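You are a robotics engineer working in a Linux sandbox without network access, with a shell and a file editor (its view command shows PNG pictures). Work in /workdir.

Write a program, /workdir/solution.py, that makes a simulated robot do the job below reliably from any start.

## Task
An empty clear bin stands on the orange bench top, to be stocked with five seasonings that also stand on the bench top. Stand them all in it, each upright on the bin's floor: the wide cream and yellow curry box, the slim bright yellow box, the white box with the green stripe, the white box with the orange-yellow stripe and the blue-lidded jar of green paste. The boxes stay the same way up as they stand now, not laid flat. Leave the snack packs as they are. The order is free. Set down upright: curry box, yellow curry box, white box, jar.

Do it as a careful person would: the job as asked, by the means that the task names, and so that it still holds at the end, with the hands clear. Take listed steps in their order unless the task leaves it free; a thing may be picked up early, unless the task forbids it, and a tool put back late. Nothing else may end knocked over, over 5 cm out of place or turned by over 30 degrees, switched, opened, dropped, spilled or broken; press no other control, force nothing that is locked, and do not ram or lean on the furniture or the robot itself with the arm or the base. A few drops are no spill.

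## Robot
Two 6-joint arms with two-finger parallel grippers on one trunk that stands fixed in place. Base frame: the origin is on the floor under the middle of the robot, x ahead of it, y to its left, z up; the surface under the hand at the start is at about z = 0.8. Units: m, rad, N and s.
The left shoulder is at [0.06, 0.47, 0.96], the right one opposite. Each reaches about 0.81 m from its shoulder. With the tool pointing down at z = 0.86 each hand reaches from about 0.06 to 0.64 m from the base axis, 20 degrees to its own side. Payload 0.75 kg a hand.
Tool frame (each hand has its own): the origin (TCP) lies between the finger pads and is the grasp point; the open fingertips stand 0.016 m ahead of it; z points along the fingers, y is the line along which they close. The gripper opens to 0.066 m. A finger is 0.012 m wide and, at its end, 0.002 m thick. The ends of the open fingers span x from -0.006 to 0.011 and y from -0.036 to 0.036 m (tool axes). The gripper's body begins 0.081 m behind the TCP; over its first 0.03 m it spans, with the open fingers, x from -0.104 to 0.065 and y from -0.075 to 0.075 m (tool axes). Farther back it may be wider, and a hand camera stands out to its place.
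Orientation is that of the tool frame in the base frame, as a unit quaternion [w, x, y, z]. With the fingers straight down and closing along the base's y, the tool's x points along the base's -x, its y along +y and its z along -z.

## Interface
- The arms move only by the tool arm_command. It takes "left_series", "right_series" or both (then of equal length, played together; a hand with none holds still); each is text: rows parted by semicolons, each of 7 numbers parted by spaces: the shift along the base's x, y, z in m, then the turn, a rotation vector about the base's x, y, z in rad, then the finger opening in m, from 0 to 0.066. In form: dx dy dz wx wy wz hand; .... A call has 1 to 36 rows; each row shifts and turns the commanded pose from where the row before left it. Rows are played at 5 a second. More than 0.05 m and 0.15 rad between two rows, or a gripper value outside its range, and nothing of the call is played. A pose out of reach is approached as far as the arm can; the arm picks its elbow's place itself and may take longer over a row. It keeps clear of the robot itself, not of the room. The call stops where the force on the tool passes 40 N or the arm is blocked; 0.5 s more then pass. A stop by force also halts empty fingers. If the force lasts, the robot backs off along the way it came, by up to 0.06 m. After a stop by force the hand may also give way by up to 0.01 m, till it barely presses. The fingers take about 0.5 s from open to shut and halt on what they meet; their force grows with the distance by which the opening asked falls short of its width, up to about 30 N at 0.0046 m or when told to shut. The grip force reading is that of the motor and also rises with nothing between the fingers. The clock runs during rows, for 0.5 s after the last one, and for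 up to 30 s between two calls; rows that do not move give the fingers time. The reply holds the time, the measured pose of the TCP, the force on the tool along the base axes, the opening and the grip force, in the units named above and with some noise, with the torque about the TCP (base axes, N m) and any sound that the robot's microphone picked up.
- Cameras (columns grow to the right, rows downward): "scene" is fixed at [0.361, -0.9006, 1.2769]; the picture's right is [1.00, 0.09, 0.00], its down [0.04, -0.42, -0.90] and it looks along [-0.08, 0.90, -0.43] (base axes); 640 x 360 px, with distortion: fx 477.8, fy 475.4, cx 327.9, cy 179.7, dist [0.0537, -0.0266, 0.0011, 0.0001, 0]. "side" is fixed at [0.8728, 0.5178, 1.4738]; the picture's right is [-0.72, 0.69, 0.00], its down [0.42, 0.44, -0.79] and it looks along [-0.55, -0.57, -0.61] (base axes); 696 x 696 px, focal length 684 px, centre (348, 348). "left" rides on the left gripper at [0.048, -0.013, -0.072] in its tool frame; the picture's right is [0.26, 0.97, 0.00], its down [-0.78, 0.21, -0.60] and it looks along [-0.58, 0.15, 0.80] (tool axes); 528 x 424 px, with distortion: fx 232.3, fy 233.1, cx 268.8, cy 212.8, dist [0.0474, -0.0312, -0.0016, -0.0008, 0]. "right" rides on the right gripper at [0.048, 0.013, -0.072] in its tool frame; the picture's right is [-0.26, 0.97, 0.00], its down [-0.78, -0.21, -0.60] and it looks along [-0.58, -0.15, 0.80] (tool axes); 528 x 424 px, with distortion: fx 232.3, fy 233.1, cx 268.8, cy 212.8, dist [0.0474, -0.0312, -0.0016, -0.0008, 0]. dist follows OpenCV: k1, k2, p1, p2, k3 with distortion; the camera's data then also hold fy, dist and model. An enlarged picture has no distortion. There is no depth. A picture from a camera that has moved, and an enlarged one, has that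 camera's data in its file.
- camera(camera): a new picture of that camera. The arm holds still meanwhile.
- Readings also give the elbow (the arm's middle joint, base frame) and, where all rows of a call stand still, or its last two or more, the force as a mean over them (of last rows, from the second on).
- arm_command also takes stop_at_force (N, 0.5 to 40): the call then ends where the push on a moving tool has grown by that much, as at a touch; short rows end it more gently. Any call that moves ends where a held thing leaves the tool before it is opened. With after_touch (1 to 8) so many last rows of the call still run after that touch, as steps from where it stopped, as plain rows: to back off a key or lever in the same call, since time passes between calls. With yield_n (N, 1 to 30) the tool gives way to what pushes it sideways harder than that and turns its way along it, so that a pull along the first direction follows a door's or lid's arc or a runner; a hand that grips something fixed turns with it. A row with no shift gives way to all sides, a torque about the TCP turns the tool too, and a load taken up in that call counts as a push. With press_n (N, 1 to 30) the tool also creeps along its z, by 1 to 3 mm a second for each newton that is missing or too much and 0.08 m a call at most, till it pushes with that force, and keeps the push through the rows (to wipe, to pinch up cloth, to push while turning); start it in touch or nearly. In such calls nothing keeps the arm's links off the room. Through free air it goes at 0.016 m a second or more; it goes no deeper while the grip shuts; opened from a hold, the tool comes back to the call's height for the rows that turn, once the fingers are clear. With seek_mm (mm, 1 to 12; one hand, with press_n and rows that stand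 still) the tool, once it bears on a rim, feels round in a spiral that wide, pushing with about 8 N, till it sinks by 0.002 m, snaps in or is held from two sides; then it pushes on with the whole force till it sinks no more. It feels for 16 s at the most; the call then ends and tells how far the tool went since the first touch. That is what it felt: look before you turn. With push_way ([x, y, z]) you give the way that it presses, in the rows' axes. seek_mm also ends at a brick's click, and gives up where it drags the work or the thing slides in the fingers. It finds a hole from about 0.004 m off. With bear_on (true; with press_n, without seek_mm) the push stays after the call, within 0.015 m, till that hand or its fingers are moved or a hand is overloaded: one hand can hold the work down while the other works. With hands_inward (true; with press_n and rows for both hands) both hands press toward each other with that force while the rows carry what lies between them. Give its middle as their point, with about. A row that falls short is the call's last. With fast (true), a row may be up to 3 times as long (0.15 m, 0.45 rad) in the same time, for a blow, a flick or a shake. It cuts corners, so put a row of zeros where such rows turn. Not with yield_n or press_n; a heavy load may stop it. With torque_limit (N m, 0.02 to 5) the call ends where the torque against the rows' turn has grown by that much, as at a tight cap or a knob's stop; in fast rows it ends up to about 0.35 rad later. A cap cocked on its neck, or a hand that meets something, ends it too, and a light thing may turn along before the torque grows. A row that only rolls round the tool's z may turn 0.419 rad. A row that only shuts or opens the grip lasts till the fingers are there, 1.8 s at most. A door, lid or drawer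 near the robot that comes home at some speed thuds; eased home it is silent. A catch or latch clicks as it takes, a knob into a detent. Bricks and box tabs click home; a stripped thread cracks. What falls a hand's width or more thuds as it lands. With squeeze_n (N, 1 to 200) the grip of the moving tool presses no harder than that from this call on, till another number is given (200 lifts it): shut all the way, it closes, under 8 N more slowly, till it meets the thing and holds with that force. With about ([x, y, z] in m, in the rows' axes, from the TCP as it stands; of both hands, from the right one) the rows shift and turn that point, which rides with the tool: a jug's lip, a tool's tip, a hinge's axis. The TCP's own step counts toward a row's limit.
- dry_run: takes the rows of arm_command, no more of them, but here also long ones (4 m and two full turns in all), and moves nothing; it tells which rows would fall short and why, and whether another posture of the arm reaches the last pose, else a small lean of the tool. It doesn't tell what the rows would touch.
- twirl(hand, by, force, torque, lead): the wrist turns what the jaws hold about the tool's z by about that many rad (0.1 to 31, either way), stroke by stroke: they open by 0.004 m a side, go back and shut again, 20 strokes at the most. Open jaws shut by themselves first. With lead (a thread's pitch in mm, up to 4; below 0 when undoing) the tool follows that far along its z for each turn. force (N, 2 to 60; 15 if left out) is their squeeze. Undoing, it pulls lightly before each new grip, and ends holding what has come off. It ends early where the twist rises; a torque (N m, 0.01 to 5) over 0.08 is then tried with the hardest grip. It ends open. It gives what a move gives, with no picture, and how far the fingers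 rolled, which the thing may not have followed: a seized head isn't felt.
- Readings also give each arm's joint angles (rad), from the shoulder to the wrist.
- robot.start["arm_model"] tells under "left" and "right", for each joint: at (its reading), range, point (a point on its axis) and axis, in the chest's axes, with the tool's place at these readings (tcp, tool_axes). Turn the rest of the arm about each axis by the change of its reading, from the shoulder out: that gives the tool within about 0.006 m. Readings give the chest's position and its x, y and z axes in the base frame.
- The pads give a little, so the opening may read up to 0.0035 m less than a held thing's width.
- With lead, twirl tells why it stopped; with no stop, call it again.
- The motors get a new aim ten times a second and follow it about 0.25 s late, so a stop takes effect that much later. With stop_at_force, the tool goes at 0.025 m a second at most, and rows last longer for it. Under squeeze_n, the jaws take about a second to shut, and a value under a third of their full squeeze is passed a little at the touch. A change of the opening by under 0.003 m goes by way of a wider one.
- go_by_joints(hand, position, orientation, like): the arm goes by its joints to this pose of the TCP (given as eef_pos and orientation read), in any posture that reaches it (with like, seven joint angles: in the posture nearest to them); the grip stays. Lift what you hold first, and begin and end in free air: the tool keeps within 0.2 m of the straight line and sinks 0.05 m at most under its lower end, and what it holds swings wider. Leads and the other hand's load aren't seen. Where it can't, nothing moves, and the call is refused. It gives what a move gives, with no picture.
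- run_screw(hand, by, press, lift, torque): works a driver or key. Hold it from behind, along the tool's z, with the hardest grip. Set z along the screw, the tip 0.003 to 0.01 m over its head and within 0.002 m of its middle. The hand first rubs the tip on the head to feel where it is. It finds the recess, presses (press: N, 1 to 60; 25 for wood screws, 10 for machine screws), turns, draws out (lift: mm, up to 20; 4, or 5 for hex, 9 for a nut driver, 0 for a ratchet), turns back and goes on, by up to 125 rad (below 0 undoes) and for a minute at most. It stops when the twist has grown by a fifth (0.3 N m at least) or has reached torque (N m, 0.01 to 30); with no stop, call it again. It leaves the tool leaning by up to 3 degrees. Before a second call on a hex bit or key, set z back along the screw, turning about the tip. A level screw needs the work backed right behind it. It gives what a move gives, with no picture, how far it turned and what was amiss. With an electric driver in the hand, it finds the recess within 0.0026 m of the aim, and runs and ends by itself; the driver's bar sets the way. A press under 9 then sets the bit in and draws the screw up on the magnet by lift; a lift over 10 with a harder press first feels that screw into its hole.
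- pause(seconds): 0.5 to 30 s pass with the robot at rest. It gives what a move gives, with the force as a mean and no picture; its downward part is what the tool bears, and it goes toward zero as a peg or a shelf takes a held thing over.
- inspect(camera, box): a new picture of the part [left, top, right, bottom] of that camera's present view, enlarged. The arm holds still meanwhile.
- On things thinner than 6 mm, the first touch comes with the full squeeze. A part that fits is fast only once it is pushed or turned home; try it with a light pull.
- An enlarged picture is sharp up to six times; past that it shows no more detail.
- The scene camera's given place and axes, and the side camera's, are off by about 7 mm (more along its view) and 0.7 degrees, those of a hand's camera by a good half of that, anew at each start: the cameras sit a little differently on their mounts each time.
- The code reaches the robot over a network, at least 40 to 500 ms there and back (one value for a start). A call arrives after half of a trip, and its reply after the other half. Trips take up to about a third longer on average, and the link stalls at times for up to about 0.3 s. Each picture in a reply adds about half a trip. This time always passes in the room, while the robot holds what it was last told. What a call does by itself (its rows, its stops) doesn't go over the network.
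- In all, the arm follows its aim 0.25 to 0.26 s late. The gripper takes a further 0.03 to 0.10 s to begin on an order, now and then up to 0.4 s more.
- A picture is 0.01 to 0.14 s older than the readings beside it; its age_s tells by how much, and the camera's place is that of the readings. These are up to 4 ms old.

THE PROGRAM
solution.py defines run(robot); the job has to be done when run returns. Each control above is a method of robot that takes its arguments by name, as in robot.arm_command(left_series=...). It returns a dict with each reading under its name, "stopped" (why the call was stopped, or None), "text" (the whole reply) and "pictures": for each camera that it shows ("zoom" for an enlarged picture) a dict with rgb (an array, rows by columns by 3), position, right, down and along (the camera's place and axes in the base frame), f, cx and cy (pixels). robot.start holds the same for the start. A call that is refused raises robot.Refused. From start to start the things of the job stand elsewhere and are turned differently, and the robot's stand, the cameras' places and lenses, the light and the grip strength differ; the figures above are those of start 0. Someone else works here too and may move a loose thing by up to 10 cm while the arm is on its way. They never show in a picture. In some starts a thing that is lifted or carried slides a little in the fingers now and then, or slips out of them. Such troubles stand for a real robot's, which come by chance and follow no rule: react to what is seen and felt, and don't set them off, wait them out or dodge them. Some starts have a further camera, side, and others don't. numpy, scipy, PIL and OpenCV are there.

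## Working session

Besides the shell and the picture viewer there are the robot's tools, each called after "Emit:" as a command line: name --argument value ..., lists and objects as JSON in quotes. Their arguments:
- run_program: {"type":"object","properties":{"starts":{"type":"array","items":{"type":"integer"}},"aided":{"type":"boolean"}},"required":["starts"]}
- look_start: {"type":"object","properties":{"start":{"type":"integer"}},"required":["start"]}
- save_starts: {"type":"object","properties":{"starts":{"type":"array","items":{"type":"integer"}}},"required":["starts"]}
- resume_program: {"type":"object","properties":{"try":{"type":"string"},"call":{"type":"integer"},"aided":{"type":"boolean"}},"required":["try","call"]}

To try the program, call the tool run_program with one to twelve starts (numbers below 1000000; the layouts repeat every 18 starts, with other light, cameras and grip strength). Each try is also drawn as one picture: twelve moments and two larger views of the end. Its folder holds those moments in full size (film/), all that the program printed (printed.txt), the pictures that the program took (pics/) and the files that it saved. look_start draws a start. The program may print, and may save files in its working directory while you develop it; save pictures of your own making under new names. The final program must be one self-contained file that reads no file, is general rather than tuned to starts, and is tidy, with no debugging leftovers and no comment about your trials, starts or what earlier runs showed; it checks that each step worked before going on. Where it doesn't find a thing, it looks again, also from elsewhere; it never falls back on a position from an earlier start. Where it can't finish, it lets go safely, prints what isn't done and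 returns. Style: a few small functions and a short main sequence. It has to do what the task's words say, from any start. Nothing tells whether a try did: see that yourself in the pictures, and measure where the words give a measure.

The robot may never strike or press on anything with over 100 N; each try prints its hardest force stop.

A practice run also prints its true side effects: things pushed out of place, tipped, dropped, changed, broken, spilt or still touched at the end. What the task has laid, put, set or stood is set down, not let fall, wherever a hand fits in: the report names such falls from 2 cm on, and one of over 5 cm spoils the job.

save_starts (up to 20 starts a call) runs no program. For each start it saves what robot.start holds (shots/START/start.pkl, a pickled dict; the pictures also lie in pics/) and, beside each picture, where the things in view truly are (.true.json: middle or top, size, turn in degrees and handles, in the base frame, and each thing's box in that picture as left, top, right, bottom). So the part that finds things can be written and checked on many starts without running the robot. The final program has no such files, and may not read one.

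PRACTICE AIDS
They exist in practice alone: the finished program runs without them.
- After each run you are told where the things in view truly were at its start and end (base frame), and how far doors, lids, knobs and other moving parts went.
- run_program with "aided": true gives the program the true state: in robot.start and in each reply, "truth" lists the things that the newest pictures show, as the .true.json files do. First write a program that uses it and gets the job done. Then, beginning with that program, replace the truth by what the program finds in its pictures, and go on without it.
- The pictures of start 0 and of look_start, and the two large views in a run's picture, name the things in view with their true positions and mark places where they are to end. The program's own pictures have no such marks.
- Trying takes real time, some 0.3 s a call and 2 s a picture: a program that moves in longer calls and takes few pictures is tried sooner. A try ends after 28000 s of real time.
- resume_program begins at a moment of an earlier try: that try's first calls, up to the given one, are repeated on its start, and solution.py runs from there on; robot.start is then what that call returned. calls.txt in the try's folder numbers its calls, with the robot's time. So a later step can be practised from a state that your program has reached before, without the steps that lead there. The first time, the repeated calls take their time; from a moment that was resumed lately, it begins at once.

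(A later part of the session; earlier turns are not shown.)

```bash
cd /workdir; cat > dev/motion_part.py <<'E'
import numpy as np, pickle, time, os
from scipy.spatial.transform import Rotation as Rot
FLIP=Rot.from_euler('y',np.pi)
SH={'left':np.array([.06,.47,.96]),'right':np.array([.06,-.47,.96])}
def tool(heading,lean,side=0): return Rot.from_euler('ZYX',[heading,-lean,side])*FLIP
def pose(r,h):
    return np.array(r[h+'_eef_pos']),Rot.from_quat(r[h+'_orientation'],scalar_first=True)
def wrap(a): return (a+np.pi)%(2*np.pi)-np.pi
def reach(h,p,R): return np.linalg.norm(p-R.apply([0,0,.2])-SH[h])
class Arm:
    def __init__(s,robot,h):
        s.robot,s.h=robot,h; s.p,s.R=pose(robot.start,h); s.gap=.066; s.r=robot.start
    def angles(s,p,R):
        e=(R*FLIP.inv()).as_euler('ZYX'); d=p-SH[s.h]; az=np.arctan2(d[1],d[0]); e[0]=az+wrap(e[0]-az); return e
    def go(s,p,R,gap=None,step=.04,turn=.13,**k):
        p=np.array(p,float)
        if gap is not None: s.gap=gap
        e0,e1=s.angles(s.p,s.R),s.angles(p,R)
        w0,w1=s.p-s.R.apply([0,0,.2]),p-R.apply([0,0,.2])
        n=int(max((np.linalg.norm(w1-w0)+.2*np.linalg.norm(R.apply([0,0,1])-s.R.apply([0,0,1])))/step,np.linalg.norm(e1-e0)/turn))+1
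        t=np.linspace(0,1,n+1)[:,None]
        Rs=Rot.from_euler('ZYX',e0+t*(e1-e0))*FLIP
        ps=w0+t*(w1-w0)+Rs.apply([0,0,.2])
        rows=np.c_[np.diff(ps,axis=0),(Rs[1:]*Rs[:-1].inv()).as_rotvec(),np.full(n,s.gap)]
        for i in range(0,n,36):
            s.r=s.robot.arm_command(**{s.h+'_series':';'.join(' '.join('%.5f'%v for v in row) for row in rows[i:i+36])},**k)
        s.p,s.R=p,R
        pm,Rm=pose(s.r,s.h)
        print(s.h,n,'t',s.r['time'],'reach %.3f'%reach(s.h,p,R),'err',np.round((pm-p)*1000,1),np.round((Rm*R.inv()).as_rotvec(degrees=True),1),s.r[s.h+'_wrist_force'],s.r[s.h+'_finger_gap'],s.r['stopped'],[l for l in s.r['text'].split('\n') if not l.startswith(('time','left_','right_','chest')) and 'joints allow' not in l])
        if s.r['stopped'] or np.linalg.norm(pm-p)>.03: s.p,s.R=pm,Rm
        return s.r
E
cat dev/motion_part.py > solution.py; cat >> solution.py <<'E'
def run(robot):
    LOG=[]
    A={h:Arm(robot,h) for h in SH}
    T={t['name']:t for t in robot.start['truth'] if 'centre' in t}
    D=np.radians
    def shot(h,tag,zoom=False):
        r=robot.pause(seconds=.5)
        c=robot.camera(camera=h)
        LOG.append(dict(hand=h,tag=tag,r={k:v for k,v in r.items() if k!='text'},pic=c['pictures'][h],truth=c['truth']))
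    for h,s in(('left',1),('right',-1)):
        A[h].go([.22,s*.42,1.18],tool(0,0))
    B=np.array(T['empty bin']['centre'])
    for h,s in(('left',1),('right',-1)):
        a=A[h]
        shot(h,'park open')
        a.go([.22,s*.3,1.2],tool(0,D(10)),0); shot(h,'survey1')
        a.go([.36,s*.3,1.18],tool(0,D(10)),0); shot(h,'survey2')
        a.go([.36,s*.3,1.18],tool(0,D(10)),.066); shot(h,'survey2 open')
        a.go([.28,s*.12,1.15],tool(-s*D(55),D(15)),0); shot(h,'bin1')
        a.go([.28,s*.12,1.15],tool(-s*D(55),D(15)),.066); shot(h,'bin1 open')
        az=np.arctan2(*(B-SH[h])[1::-1]); u=np.array([np.cos(az),np.sin(az),0])
        for r,z,l,dh in((.48,1.08,0,0),(.52,1.0,0,.6),(.52,1.0,0,-.6),(.6,1.02,25,0),(.62,1.03,45,-s*.5)):
            p=SH[h]+r*u;p[2]=z
            a.go(p,tool(az+dh,D(l)),.066); shot(h,'bin r%.2f l%d'%(r,l))
        for n in (('curry box','wasabi box','chive paste jar') if h=='left' else ('five-spice box','ginger powder box')):
            t=T[n];c=np.array(t['centre']);az=np.arctan2(*(c-SH[h])[1::-1])
            hd=az if 'jar' in n else az+wrap(2*(D(t['yaw'])-az))/2
            for l,d in((0,.12),(25,.11),(10,.07)):
                R=tool(hd,D(l)); p=np.array([c[0],c[1],t['foot_top_z'][1]])-R.apply([0,0,d])
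                if reach(h,p,R)>.59: continue
                if l==0 or a.p[2]<1.0 and np.linalg.norm(a.p-p)>.1:
                    q=a.p.copy();q[2]=max(q[2],1.0)
                    if reach(h,q,a.R)<.595: a.go(q,a.R)
                a.go(p,R); shot(h,n+' l%d'%l)
        q=a.p.copy();q[2]=max(q[2],1.0)
        if reach(h,q,a.R)<.595: a.go(q,a.R)
        a.go([.22,s*.42,1.18],tool(0,0))
    r=robot.inspect(camera='scene',box=[0,0,640,360])
    pickle.dump(LOG,open('log.pkl','wb'))
E
```

```text
(no output)
```

Emit:
run_program --starts '[0,1,4,10]' --aided true

```text
start 0: the program ran to its end; ended at 127 s after 121 calls; force stops 0; side effects: none; picture: runs/004_start0/film.png
truly, at the start (base frame, m): curry box middle [0.409, 0.122, 0.836], turned 121.0 degrees; empty bin top [0.367, -0.094, 0.804], turned 92.0 degrees; wasabi box middle [0.447, 0.24, 0.857], turned -39.0 degrees; five-spice box middle [0.305, -0.383, 0.835], turned -89.0 degrees; ginger powder box middle [0.541, -0.369, 0.835], turned 74.0 degrees; chive paste jar middle [0.488, 0.35, 0.861], turned -174.0 degrees; empty bin middle [0.367, -0.094, 0.85], turned 92.0 degrees; cocoa biscuit pack middle [0.704, 0.09, 0.81], turned -124.0 degrees
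truly, at the end (base frame, m): curry box middle [0.409, 0.122, 0.836], turned 121.0 degrees; empty bin top [0.367, -0.094, 0.804], turned 92.0 degrees; wasabi box middle [0.447, 0.24, 0.857], turned -39.0 degrees; five-spice box middle [0.305, -0.383, 0.835], turned -89.0 degrees; ginger powder box middle [0.541, -0.369, 0.835], turned 74.0 degrees; chive paste jar middle [0.488, 0.35, 0.861], turned -174.0 degrees
[-0.6  1.2 -0.2] [-10.7, 4.8, -6.3] 0.0661 None []
left 4 t 60.0 reach 0.526 err [-4.4  0.1  4.6] [-1.   0.1 -0.7] [-17.1, 4.4, -8.3] 0.0661 None []
left 6 t 63.0 reach 0.397 err [-0.1  0.3  0. ] [-0.6  1.4 -0.5] [12.8, -3.8, 4.1] 0.0661 None []
left 4 t 65.8 reach 0.458 err [-3.8  2.   3.5] [-1.   0.1 -0.5] [-13.6, 4.3, -5.6] 0.0661 None []
left 1 t 67.9 reach 0.463 err [-3.8  1.9  0.2] [-0.8  0.6 -0.5] [-10.3, 3.7, -6.4] 0.0661 None []
left 9 t 70.3 reach 0.452 err [2.2 0.7 3.8] [-0.5  0.5 -0.1] [0.5, 2.0, -8.9] 0.0661 None []
right 5 t 73.2 reach 0.485 err [-1.5 -2.6  2.7] [ 0.1 -0.1  0.1] [-3.9, -7.8, -11.3] 0.0 None []
right 4 t 76.0 reach 0.523 err [-4.8  0.1  1.6] [-0.   0.1  0.2] [-10.8, -6.0, -12.7] 0.0 None []
right 1 t 78.5 reach 0.523 err [-2.7  0.6  2.2] [ 0.4 -0.1  0.2] [-10.5, -5.6, -12.3] 0.0657 None []
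right 8 t 82.0 reach 0.527 err [-1.2 -3.7  1.2] [-0.   0.9 -0.6] [-7.6, -13.5, -11.2] 0.0001 None []
right 1 t 84.5 reach 0.527 err [-2.4 -1.8  1.8] [0.3 0.9 0.3] [-3.5, -5.7, -3.5] 0.0661 None []
right 5 t 87.4 reach 0.577 err [-3.8 -2.8 -1. ] [0.7 0.4 0.1] [-16.2, -18.9, -14.2] 0.0661 None []
right 5 t 90.3 reach 0.573 err [-2.9 -1.9  3. ] [ 0.2  1.5 -0.3] [-7.8, -8.9, 0.0] 0.0661 None []
right 10 t 94.2 reach 0.573 err [ 0.9 -1.2 -4.7] [0.  0.7 0.2] [-4.3, -6.3, -2.8] 0.0661 None []
right 6 t 97.3 reach 0.569 err [  0.4  -0.7 -17.8] [-1.1  1.9 -0.3] [13.6, 16.3, 4.6] 0.0661 None []
right 5 t 100.2 reach 0.543 err [ -0.3   2.  -24.1] [-1.8  2.5  0.7] [20.3, 19.1, 3.8] 0.0661 None []
right 1 t 102.3 reach 0.543 err [ -0.5   1.9 -23.8] [-1.7  2.6  0.7] [17.8, 17.2, 2.1] 0.0661 None []
right 11 t 105.1 reach 0.347 err [0.9 3.6 2.2] [ 0.6  1.9 -0.3] [11.5, 5.7, 2.0] 0.0661 None []
right 6 t 108.3 reach 0.316 err [0.2 0.2 7.2] [0.2 0.3 0.6] [1.2, 1.5, 5.0] 0.0661 None []
right 4 t 111.0 reach 0.305 err [-0.5 -0.3  8.2] [ 0.8  0.8 -0.1] [0.4, -1.2, 5.2] 0.0661 None []
right 2 t 113.3 reach 0.344 err [-2.3 -0.5 -3. ] [0.3 2.8 0.1] [1.0, -0.7, -8.6] 0.0661 None []
right 7 t 115.3 reach 0.543 err [-5.6 -1.4  2.1] [1.1 1.6 0.1] [-19.7, -4.1, -6.1] 0.0661 None []
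right 6 t 118.5 reach 0.485 err [ -0.9   1.1 -12.3] [0.6 3.  0.3] [19.7, -0.4, 1.0] 0.0661 None []
right 4 t 121.2 reach 0.503 err [-3.6 -2.4  1.7] [1.1 1.3 0.1] [-18.7, -2.5, -4.4] 0.0661 None []
right 2 t 123.5 reach 0.528 err [ -2.9  -1.7 -16.8] [0.8 3.3 0.1] [-3.0, -1.0, -8.8] 0.0661 None []
right 11 t 126.4 reach 0.452 err [ 3.3  1.5 -0.1] [0.3 0.9 0. ] [1.9, -0.6, -8.1] 0.0661 None []

start 1: the program ran to its end; ended at 161 s after 121 calls; force stops 0; side effects: none; picture: runs/004_start1/film.png
truly, at the start (base frame, m): curry box middle [0.417, 0.144, 0.836], turned -15.0 degrees; empty bin top [0.359, -0.038, 0.804], turned 91.0 degrees; wasabi box middle [0.533, 0.28, 0.857], turned 149.0 degrees; five-spice box middle [0.349, -0.414, 0.835], turned -164.0 degrees; ginger powder box middle [0.379, -0.322, 0.835], turned 138.0 degrees; chive paste jar middle [0.436, 0.293, 0.861], turned -160.0 degrees; empty bin middle [0.359, -0.038, 0.85], turned 91.0 degrees
truly, at the end (base frame, m): curry box middle [0.417, 0.144, 0.836], turned -15.0 degrees; empty bin top [0.359, -0.038, 0.804], turned 91.0 degrees; wasabi box middle [0.533, 0.28, 0.857], turned 149.0 degrees; five-spice box middle [0.349, -0.414, 0.835], turned -164.0 degrees; ginger powder box middle [0.379, -0.322, 0.835], turned 138.0 degrees; chive paste jar middle [0.436, 0.293, 0.861], turned -160.0 degrees
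truly, parts that move: left bench drawer slides from 0 (shut) to 380 (open) mm: 0 at the start, 0 to 0 on the way, 0 at the end; right bench drawer slides from 0 (shut) to 380 (open) mm: 0 at the start, 0 to 0 on the way, 0 at the end; scan key slides from 0 (shut) to 2 (open) mm: -0 at the start, -0 to -0 on the way, -0 at the end
.3  0.1] [-15.3, 5.3, -5.5] 0.0658 None []
left 3 t 74.5 reach 0.502 err [ 4.   0.7 -9. ] [-0.3  1.6 -0.1] [15.4, -7.3, 4.0] 0.0658 None []
left 6 t 78.5 reach 0.374 err [-0.   0.5 -3.4] [-0.2  2.  -0.4] [12.5, -6.3, 3.3] 0.0658 None []
left 4 t 82.0 reach 0.433 err [-4.   2.9  1.3] [-0.8  0.5 -0.2] [-11.7, 6.4, -4.8] 0.0658 None []
left 1 t 85.1 reach 0.438 err [-3.4  2.2 -0.9] [-0.6  1.  -0.2] [-9.4, 4.8, -5.9] 0.0658 None []
left 8 t 87.5 reach 0.452 err [ 3.1 -1.6  0. ] [-0.5  0.6 -0.3] [0.7, -1.2, -8.0] 0.0658 None []
right 5 t 91.2 reach 0.485 err [-1.6 -3.5  3.9] [0.2 0.  0.4] [-5.2, -8.0, -11.1] 0.0003 None []
right 4 t 94.8 reach 0.523 err [-5.5 -1.4  3.1] [0.1 0.2 0.1] [-10.9, -6.0, -11.7] 0.0003 None []
right 1 t 98.9 reach 0.523 err [-3.3 -1.8  3.7] [0.2 0.  0. ] [2.0, 0.1, 2.2] 0.0659 None []
right 8 t 103.2 reach 0.527 err [ 0.  -2.4  1. ] [-0.1  1.  -0.4] [-8.4, -13.6, -10.2] 0.0 None []
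right 1 t 107.2 reach 0.527 err [-1.3 -1.4  1.3] [ 0.   0.9 -0.1] [-0.1, 0.0, -0.3] 0.0658 None []
right 5 t 111.1 reach 0.577 err [-2.7 -0.7  2.5] [0.2 0.8 0.1] [-16.0, -21.7, -14.4] 0.0658 None []
right 5 t 114.9 reach 0.573 err [-1.3 -1.2  4.3] [ 0.4  1.1 -0.3] [3.3, 4.6, 6.6] 0.0658 None []
right 10 t 119.6 reach 0.573 err [-0.5 -1.2 -5.5] [-0.1  0.5  0.4] [1.3, 1.1, 0.5] 0.0658 None []
right 6 t 123.7 reach 0.569 err [ -0.5  -0.4 -14. ] [-1.1  1.4  0. ] [14.0, 19.1, 7.0] 0.0658 None []
right 5 t 127.6 reach 0.543 err [ -0.8   1.6 -23.3] [-1.8  2.4  0.6] [18.8, 21.3, 2.3] 0.0658 None []
right 1 t 130.6 reach 0.543 err [ -0.8   1.3 -23.4] [-1.7  2.3  0.7] [16.9, 17.8, 1.2] 0.0658 None []
right 12 t 133.9 reach 0.374 err [ 2.2  1.2 -0.5] [1.  0.6 0.4] [13.9, 3.9, 0.9] 0.0658 None []
right 6 t 137.8 reach 0.252 err [-0.9  0.1  3.4] [0.8 1.1 0.6] [12.1, -0.2, 3.7] 0.0658 None []
right 4 t 141.3 reach 0.304 err [-5.2 -1.4  4.1] [ 0.8 -0.2 -0.1] [-11.0, -2.7, -4.4] 0.0658 None []
right 2 t 144.4 reach 0.343 err [-4.2 -0.5 -5.1] [0.6 1.4 0.1] [2.0, 0.1, -9.1] 0.0658 None []
right 8 t 146.8 reach 0.420 err [-3.1 -4.1  2.4] [-0.3 -0.4  0.5] [-11.2, -6.9, -6.1] 0.0658 None []
right 6 t 150.9 reach 0.376 err [ 1.2 -0.1 -0.4] [-0.2  0.1  0.2] [9.5, 8.1, 0.6] 0.0658 None []
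right 4 t 154.4 reach 0.379 err [-5.4 -2.4  3.9] [-0.7 -0.3 -0.1] [-11.2, -6.0, -1.1] 0.0658 None []
right 2 t 157.6 reach 0.411 err [-2.4 -2.1 -8.2] [-1.2  0.9 -0. ] [-1.1, 0.3, -8.0] 0.0658 None []
right 8 t 160.0 reach 0.452 err [ 3.2 -0.2 -1. ] [ 0.3  0.6 -0.3] [1.3, 1.5, -8.4] 0.0658 None []

start 4: the program ran to its end; ended at 131 s after 118 calls; force stops 0; side effects: none; picture: runs/004_start4/film.png
truly, at the start (base frame, m): curry box middle [0.336, 0.168, 0.836], turned 137.0 degrees; empty bin top [0.394, -0.043, 0.804], turned 83.0 degrees; wasabi box middle [0.49, 0.172, 0.857], turned -30.0 degrees; five-spice box middle [0.253, -0.367, 0.835], turned 91.0 degrees; ginger powder box middle [0.419, -0.401, 0.835], turned 120.0 degrees; chive paste jar middle [0.374, 0.417, 0.861], turned -109.0 degrees; empty bin middle [0.394, -0.043, 0.85], turned 83.0 degrees; cocoa biscuit pack middle [0.704, 0.14, 0.81], turned -124.0 degrees
truly, at the end (base frame, m): curry box middle [0.336, 0.168, 0.836], turned 137.0 degrees; empty bin top [0.394, -0.043, 0.804], turned 83.0 degrees; wasabi box middle [0.49, 0.172, 0.857], turned -30.0 degrees; five-spice box middle [0.253, -0.367, 0.835], turned 91.0 degrees; ginger powder box middle [0.419, -0.401, 0.835], turned 120.0 degrees; chive paste jar middle [0.407, 0.37, 0.861], turned -107.0 degrees
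truly, parts that move: right bench drawer slides from 0 (shut) to 380 (open) mm: 0 at the start, 0 to 0 on the way, 0 at the end; scan key slides from 0 (shut) to 2 (open) mm: -0 at the start, -0 to -0 on the way, -0 at the end
.4  1.  -0.1] [-15.8, 10.1, -7.0] 0.0658 None []
left 7 t 57.6 reach 0.425 err [ 3.2 -1.2  0.9] [-0.6  0.7 -0.2] [14.3, -2.0, 4.2] 0.0658 None []
left 6 t 61.1 reach 0.307 err [-1.1 -0.4  5. ] [-0.8  0.7 -0.4] [10.3, -0.9, 6.3] 0.0658 None []
left 4 t 63.9 reach 0.355 err [-4.8  0.8  3.5] [-0.9 -0.1 -0.1] [-11.0, 1.2, -6.2] 0.0658 None []
left 1 t 66.1 reach 0.360 err [-4.5  0.8  0.1] [-0.8  0.5 -0.1] [-7.3, 0.7, -7.9] 0.0658 None []
left 7 t 68.1 reach 0.452 err [ 1.7  3.5 -0.7] [-0.3  0.6 -0.1] [0.9, 2.1, -10.4] 0.0658 None []
right 5 t 71.2 reach 0.485 err [-2.7 -4.2  1.4] [0.2 0.2 0.2] [-4.3, -7.5, -11.7] 0.0001 None []
right 4 t 74.0 reach 0.523 err [-4.8  0.3  0.9] [0.2 0.2 0.4] [-10.9, -6.6, -12.0] 0.0001 None []
right 1 t 77.4 reach 0.523 err [-3.1  1.1  0.6] [0.2 0.2 0.2] [2.8, 3.4, 5.8] 0.0655 None []
right 8 t 81.0 reach 0.527 err [ 0.4 -3.   3. ] [ 0.   1.  -0.4] [-7.6, -13.7, -11.2] 0.0001 None []
right 1 t 84.9 reach 0.527 err [ 0.1 -1.8  3.5] [ 0.1  0.9 -0. ] [-1.6, -2.0, -1.9] 0.0661 None []
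right 5 t 87.9 reach 0.577 err [-2.  -0.4  3.2] [ 0.5  0.6 -0.1] [-16.2, -19.2, -14.6] 0.0661 None []
right 5 t 90.9 reach 0.573 err [-1.9 -1.3  5.4] [ 0.3  0.8 -0.5] [2.7, 1.7, 5.8] 0.0661 None []
right 10 t 95.0 reach 0.573 err [ 0.7 -0.9 -1.6] [0.1 0.2 0. ] [-3.8, -6.5, -2.5] 0.0661 None []
right 6 t 98.3 reach 0.569 err [ -0.2   0.1 -13.6] [-0.9  1.6 -0.1] [12.1, 17.1, 6.8] 0.0661 None []
right 5 t 101.3 reach 0.543 err [  0.9   0.9 -23.5] [-2.   2.4  0.6] [20.6, 20.7, 3.2] 0.0661 None []
right 1 t 103.5 reach 0.543 err [  0.3   1.5 -21.7] [-1.4  2.5  0.8] [13.8, 13.8, 0.7] 0.0661 None []
right 12 t 106.5 reach 0.317 err [3.4 3.  3.9] [ 0.6  1.7 -0. ] [10.6, 6.9, 3.1] 0.0661 None []
right 6 t 109.7 reach 0.275 err [-0.  -1.1  8.6] [0.2 0.2 0.4] [3.2, 2.2, 4.6] 0.0661 None []
right 4 t 112.8 reach 0.268 err [-0.8 -2.8  7.2] [0.8 1.  0.2] [1.4, -2.0, 6.5] 0.0661 None []
right 2 t 115.2 reach 0.311 err [-3.1 -3.1 -2. ] [0.3 2.4 0.3] [1.5, 0.8, -9.6] 0.0661 None []
right 21 t 120.0 reach 0.432 err [-5.5 -0.5  2.8] [-0.5 -0.4  0.4] [-13.9, -2.3, -6.7] 0.0661 None []
right 6 t 123.2 reach 0.395 err [ 1.   0.  -1.1] [-0.1  0.2  0.4] [12.0, 5.6, -0.1] 0.0661 None []
right 4 t 126.0 reach 0.394 err [-4.2  0.4  5.4] [-0.7 -0.7  0.2] [-5.3, -1.3, 3.4] 0.0661 None []
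right 2 t 128.4 reach 0.425 err [ -2.3   0.4 -11.9] [-1.   1.2  0.3] [-0.3, 0.9, -8.6] 0.0661 None []
right 9 t 130.8 reach 0.452 err [4.8 0.  3.1] [ 0.3  0.7 -0.3] [1.0, 1.6, -8.6] 0.0661 None []

start 10: the program ran to its end; ended at 138 s after 121 calls; force stops 0; side effects: none; picture: runs/004_start10/film.png
truly, at the start (base frame, m): curry box middle [0.262, 0.233, 0.836], turned 122.0 degrees; empty bin top [0.365, -0.042, 0.804], turned 176.0 degrees; wasabi box middle [0.363, 0.263, 0.857], turned -138.0 degrees; five-spice box middle [0.282, -0.345, 0.835], turned -139.0 degrees; ginger powder box middle [0.372, -0.29, 0.835], turned 88.0 degrees; chive paste jar middle [0.516, 0.248, 0.861], turned 128.0 degrees; empty bin middle [0.365, -0.042, 0.85], turned 176.0 degrees; cocoa biscuit pack middle [0.699, -0.122, 0.81], turned 34.0 degrees; cocoa biscuit pack middle [0.704, 0.14, 0.81], turned -124.0 degrees
truly, at the end (base frame, m): curry box middle [0.262, 0.233, 0.836], turned 122.0 degrees; empty bin top [0.365, -0.042, 0.804], turned 176.0 degrees; wasabi box middle [0.363, 0.263, 0.857], turned -138.0 degrees; five-spice box middle [0.282, -0.345, 0.835], turned -139.0 degrees; ginger powder box middle [0.372, -0.29, 0.835], turned 88.0 degrees; chive paste jar middle [0.516, 0.248, 0.861], turned 128.0 degrees
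truly, parts that move: left bench drawer slides from 0 (shut) to 380 (open) mm: 0 at the start, 0 to 0 on the way, 0 at the end; right bench drawer slides from 0 (shut) to 380 (open) mm: 0 at the start, 0 to 0 on the way, 0 at the end
err [-3.1  1.7 -0.3] [ 0.9 -0.1 -0.1] [-6.3, 4.1, -9.2] 0.0657 None []
left 10 t 65.2 reach 0.580 err [-3.2  1.1  1.6] [-0.7  0.5  0.3] [-25.4, 11.9, -11.7] 0.0657 None []
left 6 t 68.5 reach 0.448 err [ 0.6 -0.9 -8.1] [ 0.1  1.8 -0.4] [15.8, -8.2, 4.3] 0.0657 None []
left 4 t 71.4 reach 0.514 err [-3.8  2.3  1.3] [-0.9  0.5 -0.1] [-18.3, 9.4, -6.4] 0.0657 None []
left 1 t 73.8 reach 0.518 err [-2.5  1.7  0.7] [-0.8  0.7 -0.2] [-18.9, 9.3, -7.4] 0.0657 None []
left 10 t 76.5 reach 0.452 err [ 4.6 -1.3  1.6] [-0.5  0.6 -0.2] [0.0, -1.9, -10.4] 0.0657 None []
right 5 t 79.5 reach 0.485 err [0.8 0.3 4.1] [0.2 0.  0.1] [-4.7, -7.8, -11.8] 0.0 None []
right 4 t 82.4 reach 0.523 err [-0.3 -1.   2.6] [0.1 0.2 0. ] [-11.6, -7.1, -12.0] 0.0 None []
right 1 t 85.9 reach 0.523 err [ 1.2 -0.2  2.5] [0.3 0.2 0. ] [1.4, 1.0, 2.4] 0.0658 None []
right 8 t 89.6 reach 0.527 err [ 1.7 -3.7  3.1] [ 0.2  1.  -0.4] [-6.3, -10.3, -7.8] 0.0 None []
right 1 t 92.7 reach 0.527 err [ 0.8 -3.   3.2] [0.2 1.  0.1] [-6.4, -9.6, -10.7] 0.0658 None []
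right 5 t 96.1 reach 0.577 err [-0.4  1.3  3.8] [ 0.5  0.8 -0. ] [-13.5, -19.2, -11.8] 0.0658 None []
right 5 t 99.2 reach 0.573 err [1.7 0.2 9.6] [ 0.5  1.1 -0.4] [2.4, 4.1, 7.4] 0.0658 None []
right 10 t 103.4 reach 0.573 err [ 1.4  1.4 -9.3] [-0.5  0.8  0.1] [8.9, 12.5, 2.5] 0.0658 None []
right 6 t 106.7 reach 0.569 err [ -0.4  -0.4 -21.1] [-2.   2.4  0.2] [-3.4, -5.0, -6.5] 0.0658 None []
right 5 t 109.8 reach 0.543 err [  2.2   2.7 -22.3] [-1.8  2.4  0.5] [18.0, 18.9, 2.0] 0.0658 None []
right 1 t 112.0 reach 0.543 err [  2.    2.5 -22.6] [-1.6  2.5  0.6] [16.0, 17.0, 1.3] 0.0658 None []
right 11 t 114.9 reach 0.343 err [4.5 3.1 3.8] [0.9 0.6 0.5] [11.1, 7.3, 2.0] 0.0658 None []
right 6 t 118.2 reach 0.231 err [0.5 1.2 4.8] [0.3 1.  0.5] [9.5, 4.9, 5.0] 0.0658 None []
right 4 t 121.1 reach 0.273 err [-2.8 -0.9  3.9] [1.4 0.4 0.1] [-8.6, -5.1, -5.2] 0.0658 None []
right 2 t 123.5 reach 0.316 err [-0.8 -0.1 -2.1] [0.4 1.8 0.1] [2.2, 0.5, -9.1] 0.0658 None []
right 7 t 125.6 reach 0.427 err [-2.1 -1.6  4.2] [ 0.5  1.5 -0.5] [-12.6, -8.0, -5.5] 0.0658 None []
right 6 t 128.8 reach 0.365 err [ 0.1  1.1 -0.5] [0.1 2.8 0.6] [15.1, 2.8, 1.4] 0.0658 None []
right 4 t 131.8 reach 0.381 err [-3.7 -2.6  4.6] [0.4 1.9 0.2] [-11.5, -6.3, -0.2] 0.0658 None []
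right 2 t 134.3 reach 0.413 err [ 0.6 -1.8 -8.8] [-0.3  3.2  0.2] [0.2, -0.2, -9.1] 0.0658 None []
right 12 t 137.4 reach 0.452 err [4.7 2.9 1. ] [0.6 0.9 0.5] [1.1, 2.8, -9.4] 0.0658 None []
```

```bash
cd /workdir; cat > dev/mont.py <<'E'
import cv2,numpy as np
def montage(ims,path,cols=4,scale=1.0,tags=None):
    out=[]
    for i,im in enumerate(ims):
        im=np.ascontiguousarray(im[...,::-1]) if im.ndim==3 else cv2.cvtColor(im,cv2.COLOR_GRAY2BGR)
        if scale!=1: im=cv2.resize(im,None,fx=scale,fy=scale,interpolation=cv2.INTER_AREA)
        if out and im.shape!=out[0].shape: im=cv2.resize(im,out[0].shape[1::-1],interpolation=cv2.INTER_AREA)
        if tags: cv2.putText(im,str(tags[i]),(4,im.shape[0]-6),0,.45,(0,255,255),1,cv2.LINE_AA)
        out.append(im)
    while len(out)%cols: out.append(np.zeros_like(out[0]))
    cv2.imwrite(path,np.vstack([np.hstack(out[i:i+cols]) for i in range(0,len(out),cols)]))
E
python3 - <<'E'
import sys;sys.path.insert(0,'dev')
from mont import *
import pickle
L=pickle.load(open('runs/004_start0/log.pkl','rb'))
L=[l for l in L if l['hand']=='left'][:20]
montage([l['pic']['rgb'] for l in L],'dev/m.png',5,.72,[l['tag'] for l in L])
E
```

```text
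(no output)
```

View /workdir/dev/m.png

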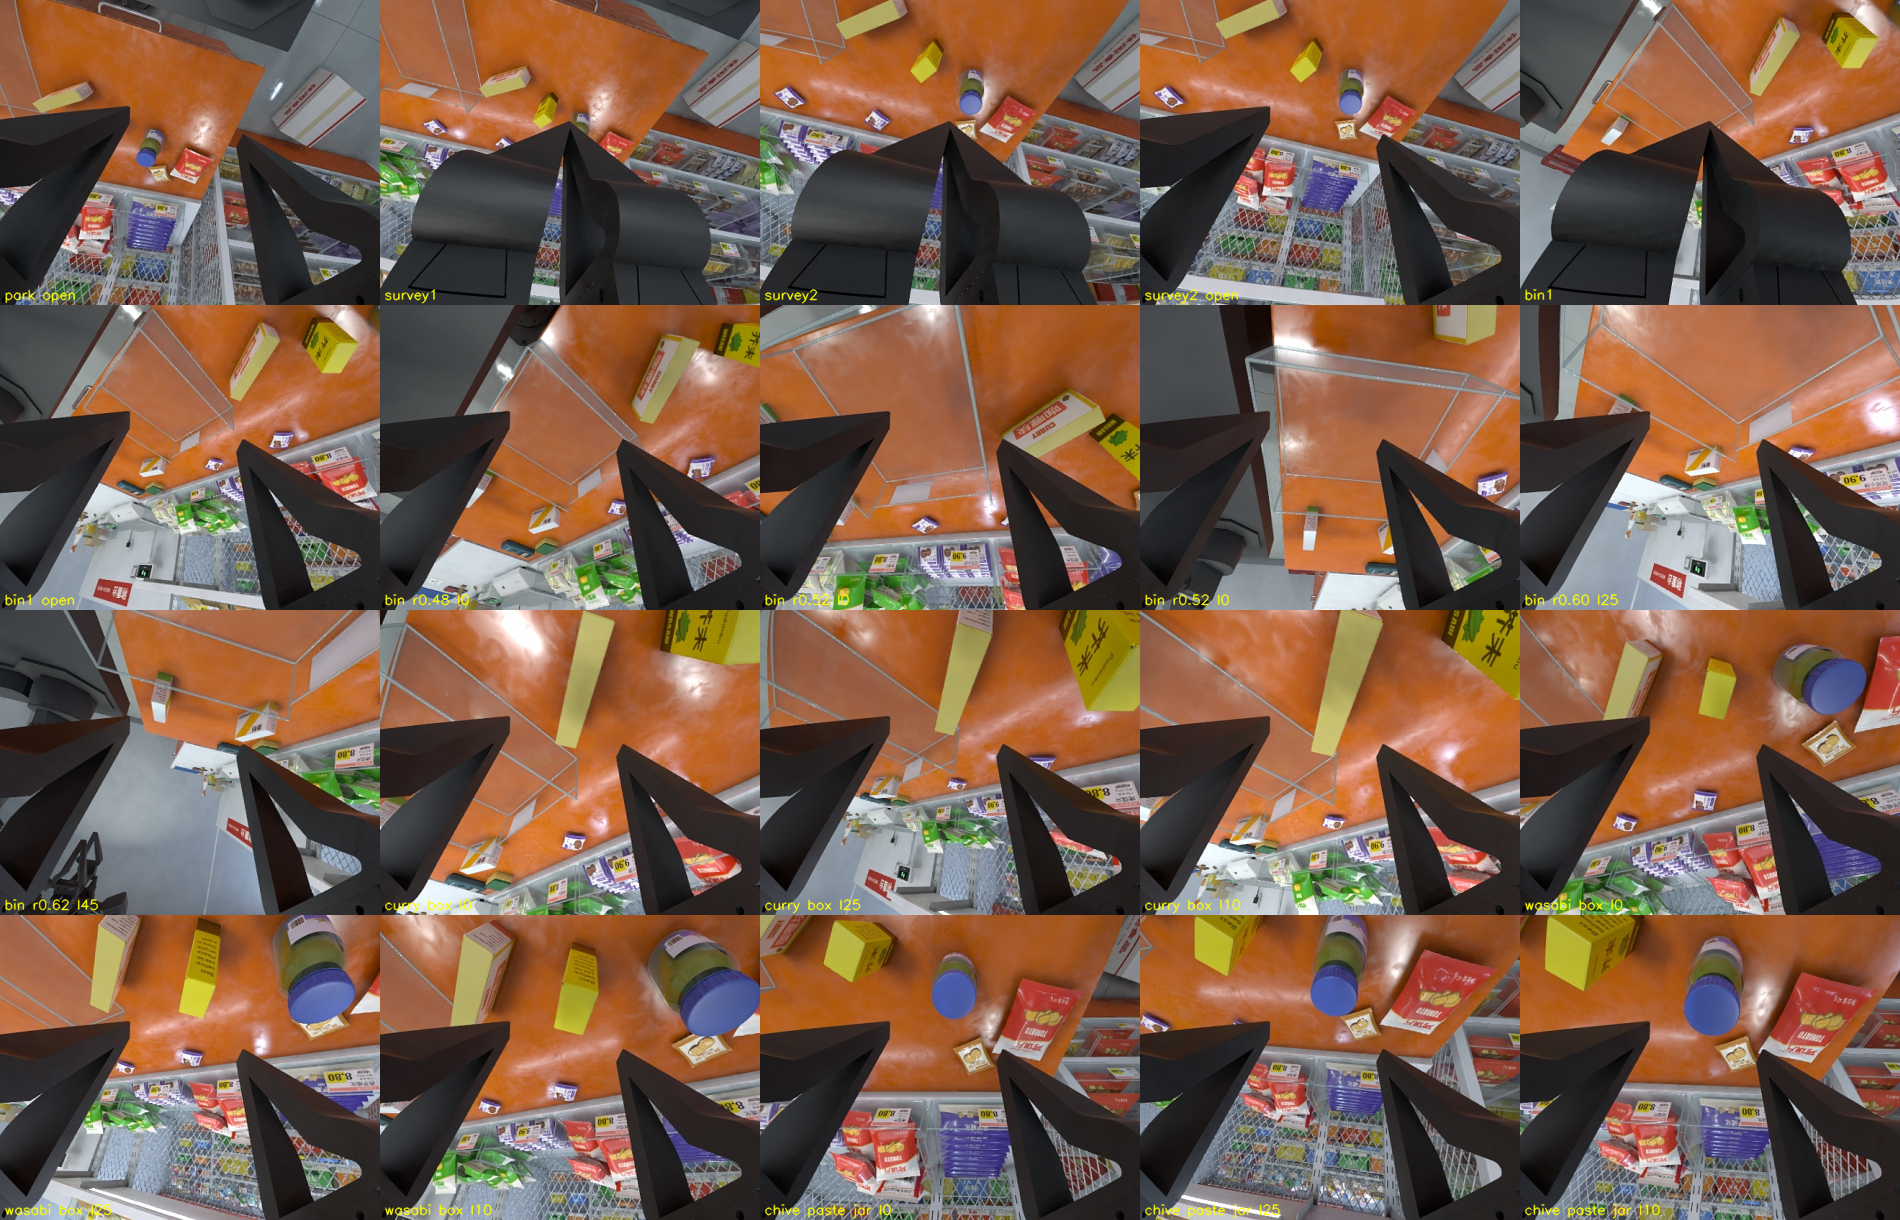

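```bash
cd /workdir; python3 - <<'E'
import sys;sys.path.insert(0,'dev')
from mont import *
import pickle
ims=[]
for s,i in((0,4),(1,7),(10,23),(4,30)):
    L=pickle.load(open(f'runs/004_start{s}/log.pkl','rb'))
    im=L[i]['pic']['rgb'][:250].astype(np.float32)
    g=np.clip((im[...,1]+5)/(im[...,0]+5)*200,0,255).astype(np.uint8)
    b=np.clip((im[...,2]+5)/(im[...,0]+5)*200,0,255).astype(np.uint8)
    ims+=[im.astype(np.uint8),g,b]
montage(ims,'dev/m.png',3,1.15)
im=cv2.imread('shots/2/pics/000_side.png')[130:400,170:480]
im2=cv2.imread('shots/9/pics/000_side.png')[50:320,90:400]
im3=cv2.imread('shots/1/pics/000_side.png')[80:350,130:440]
cv2.imwrite('dev/m2.png',cv2.resize(np.clip(np.hstack([im,im2,im3])*1.8,0,255).astype(np.uint8),None,fx=1.8,fy=1.8,interpolation=cv2.INTER_CUBIC))
E
```

```text
(no output)
```

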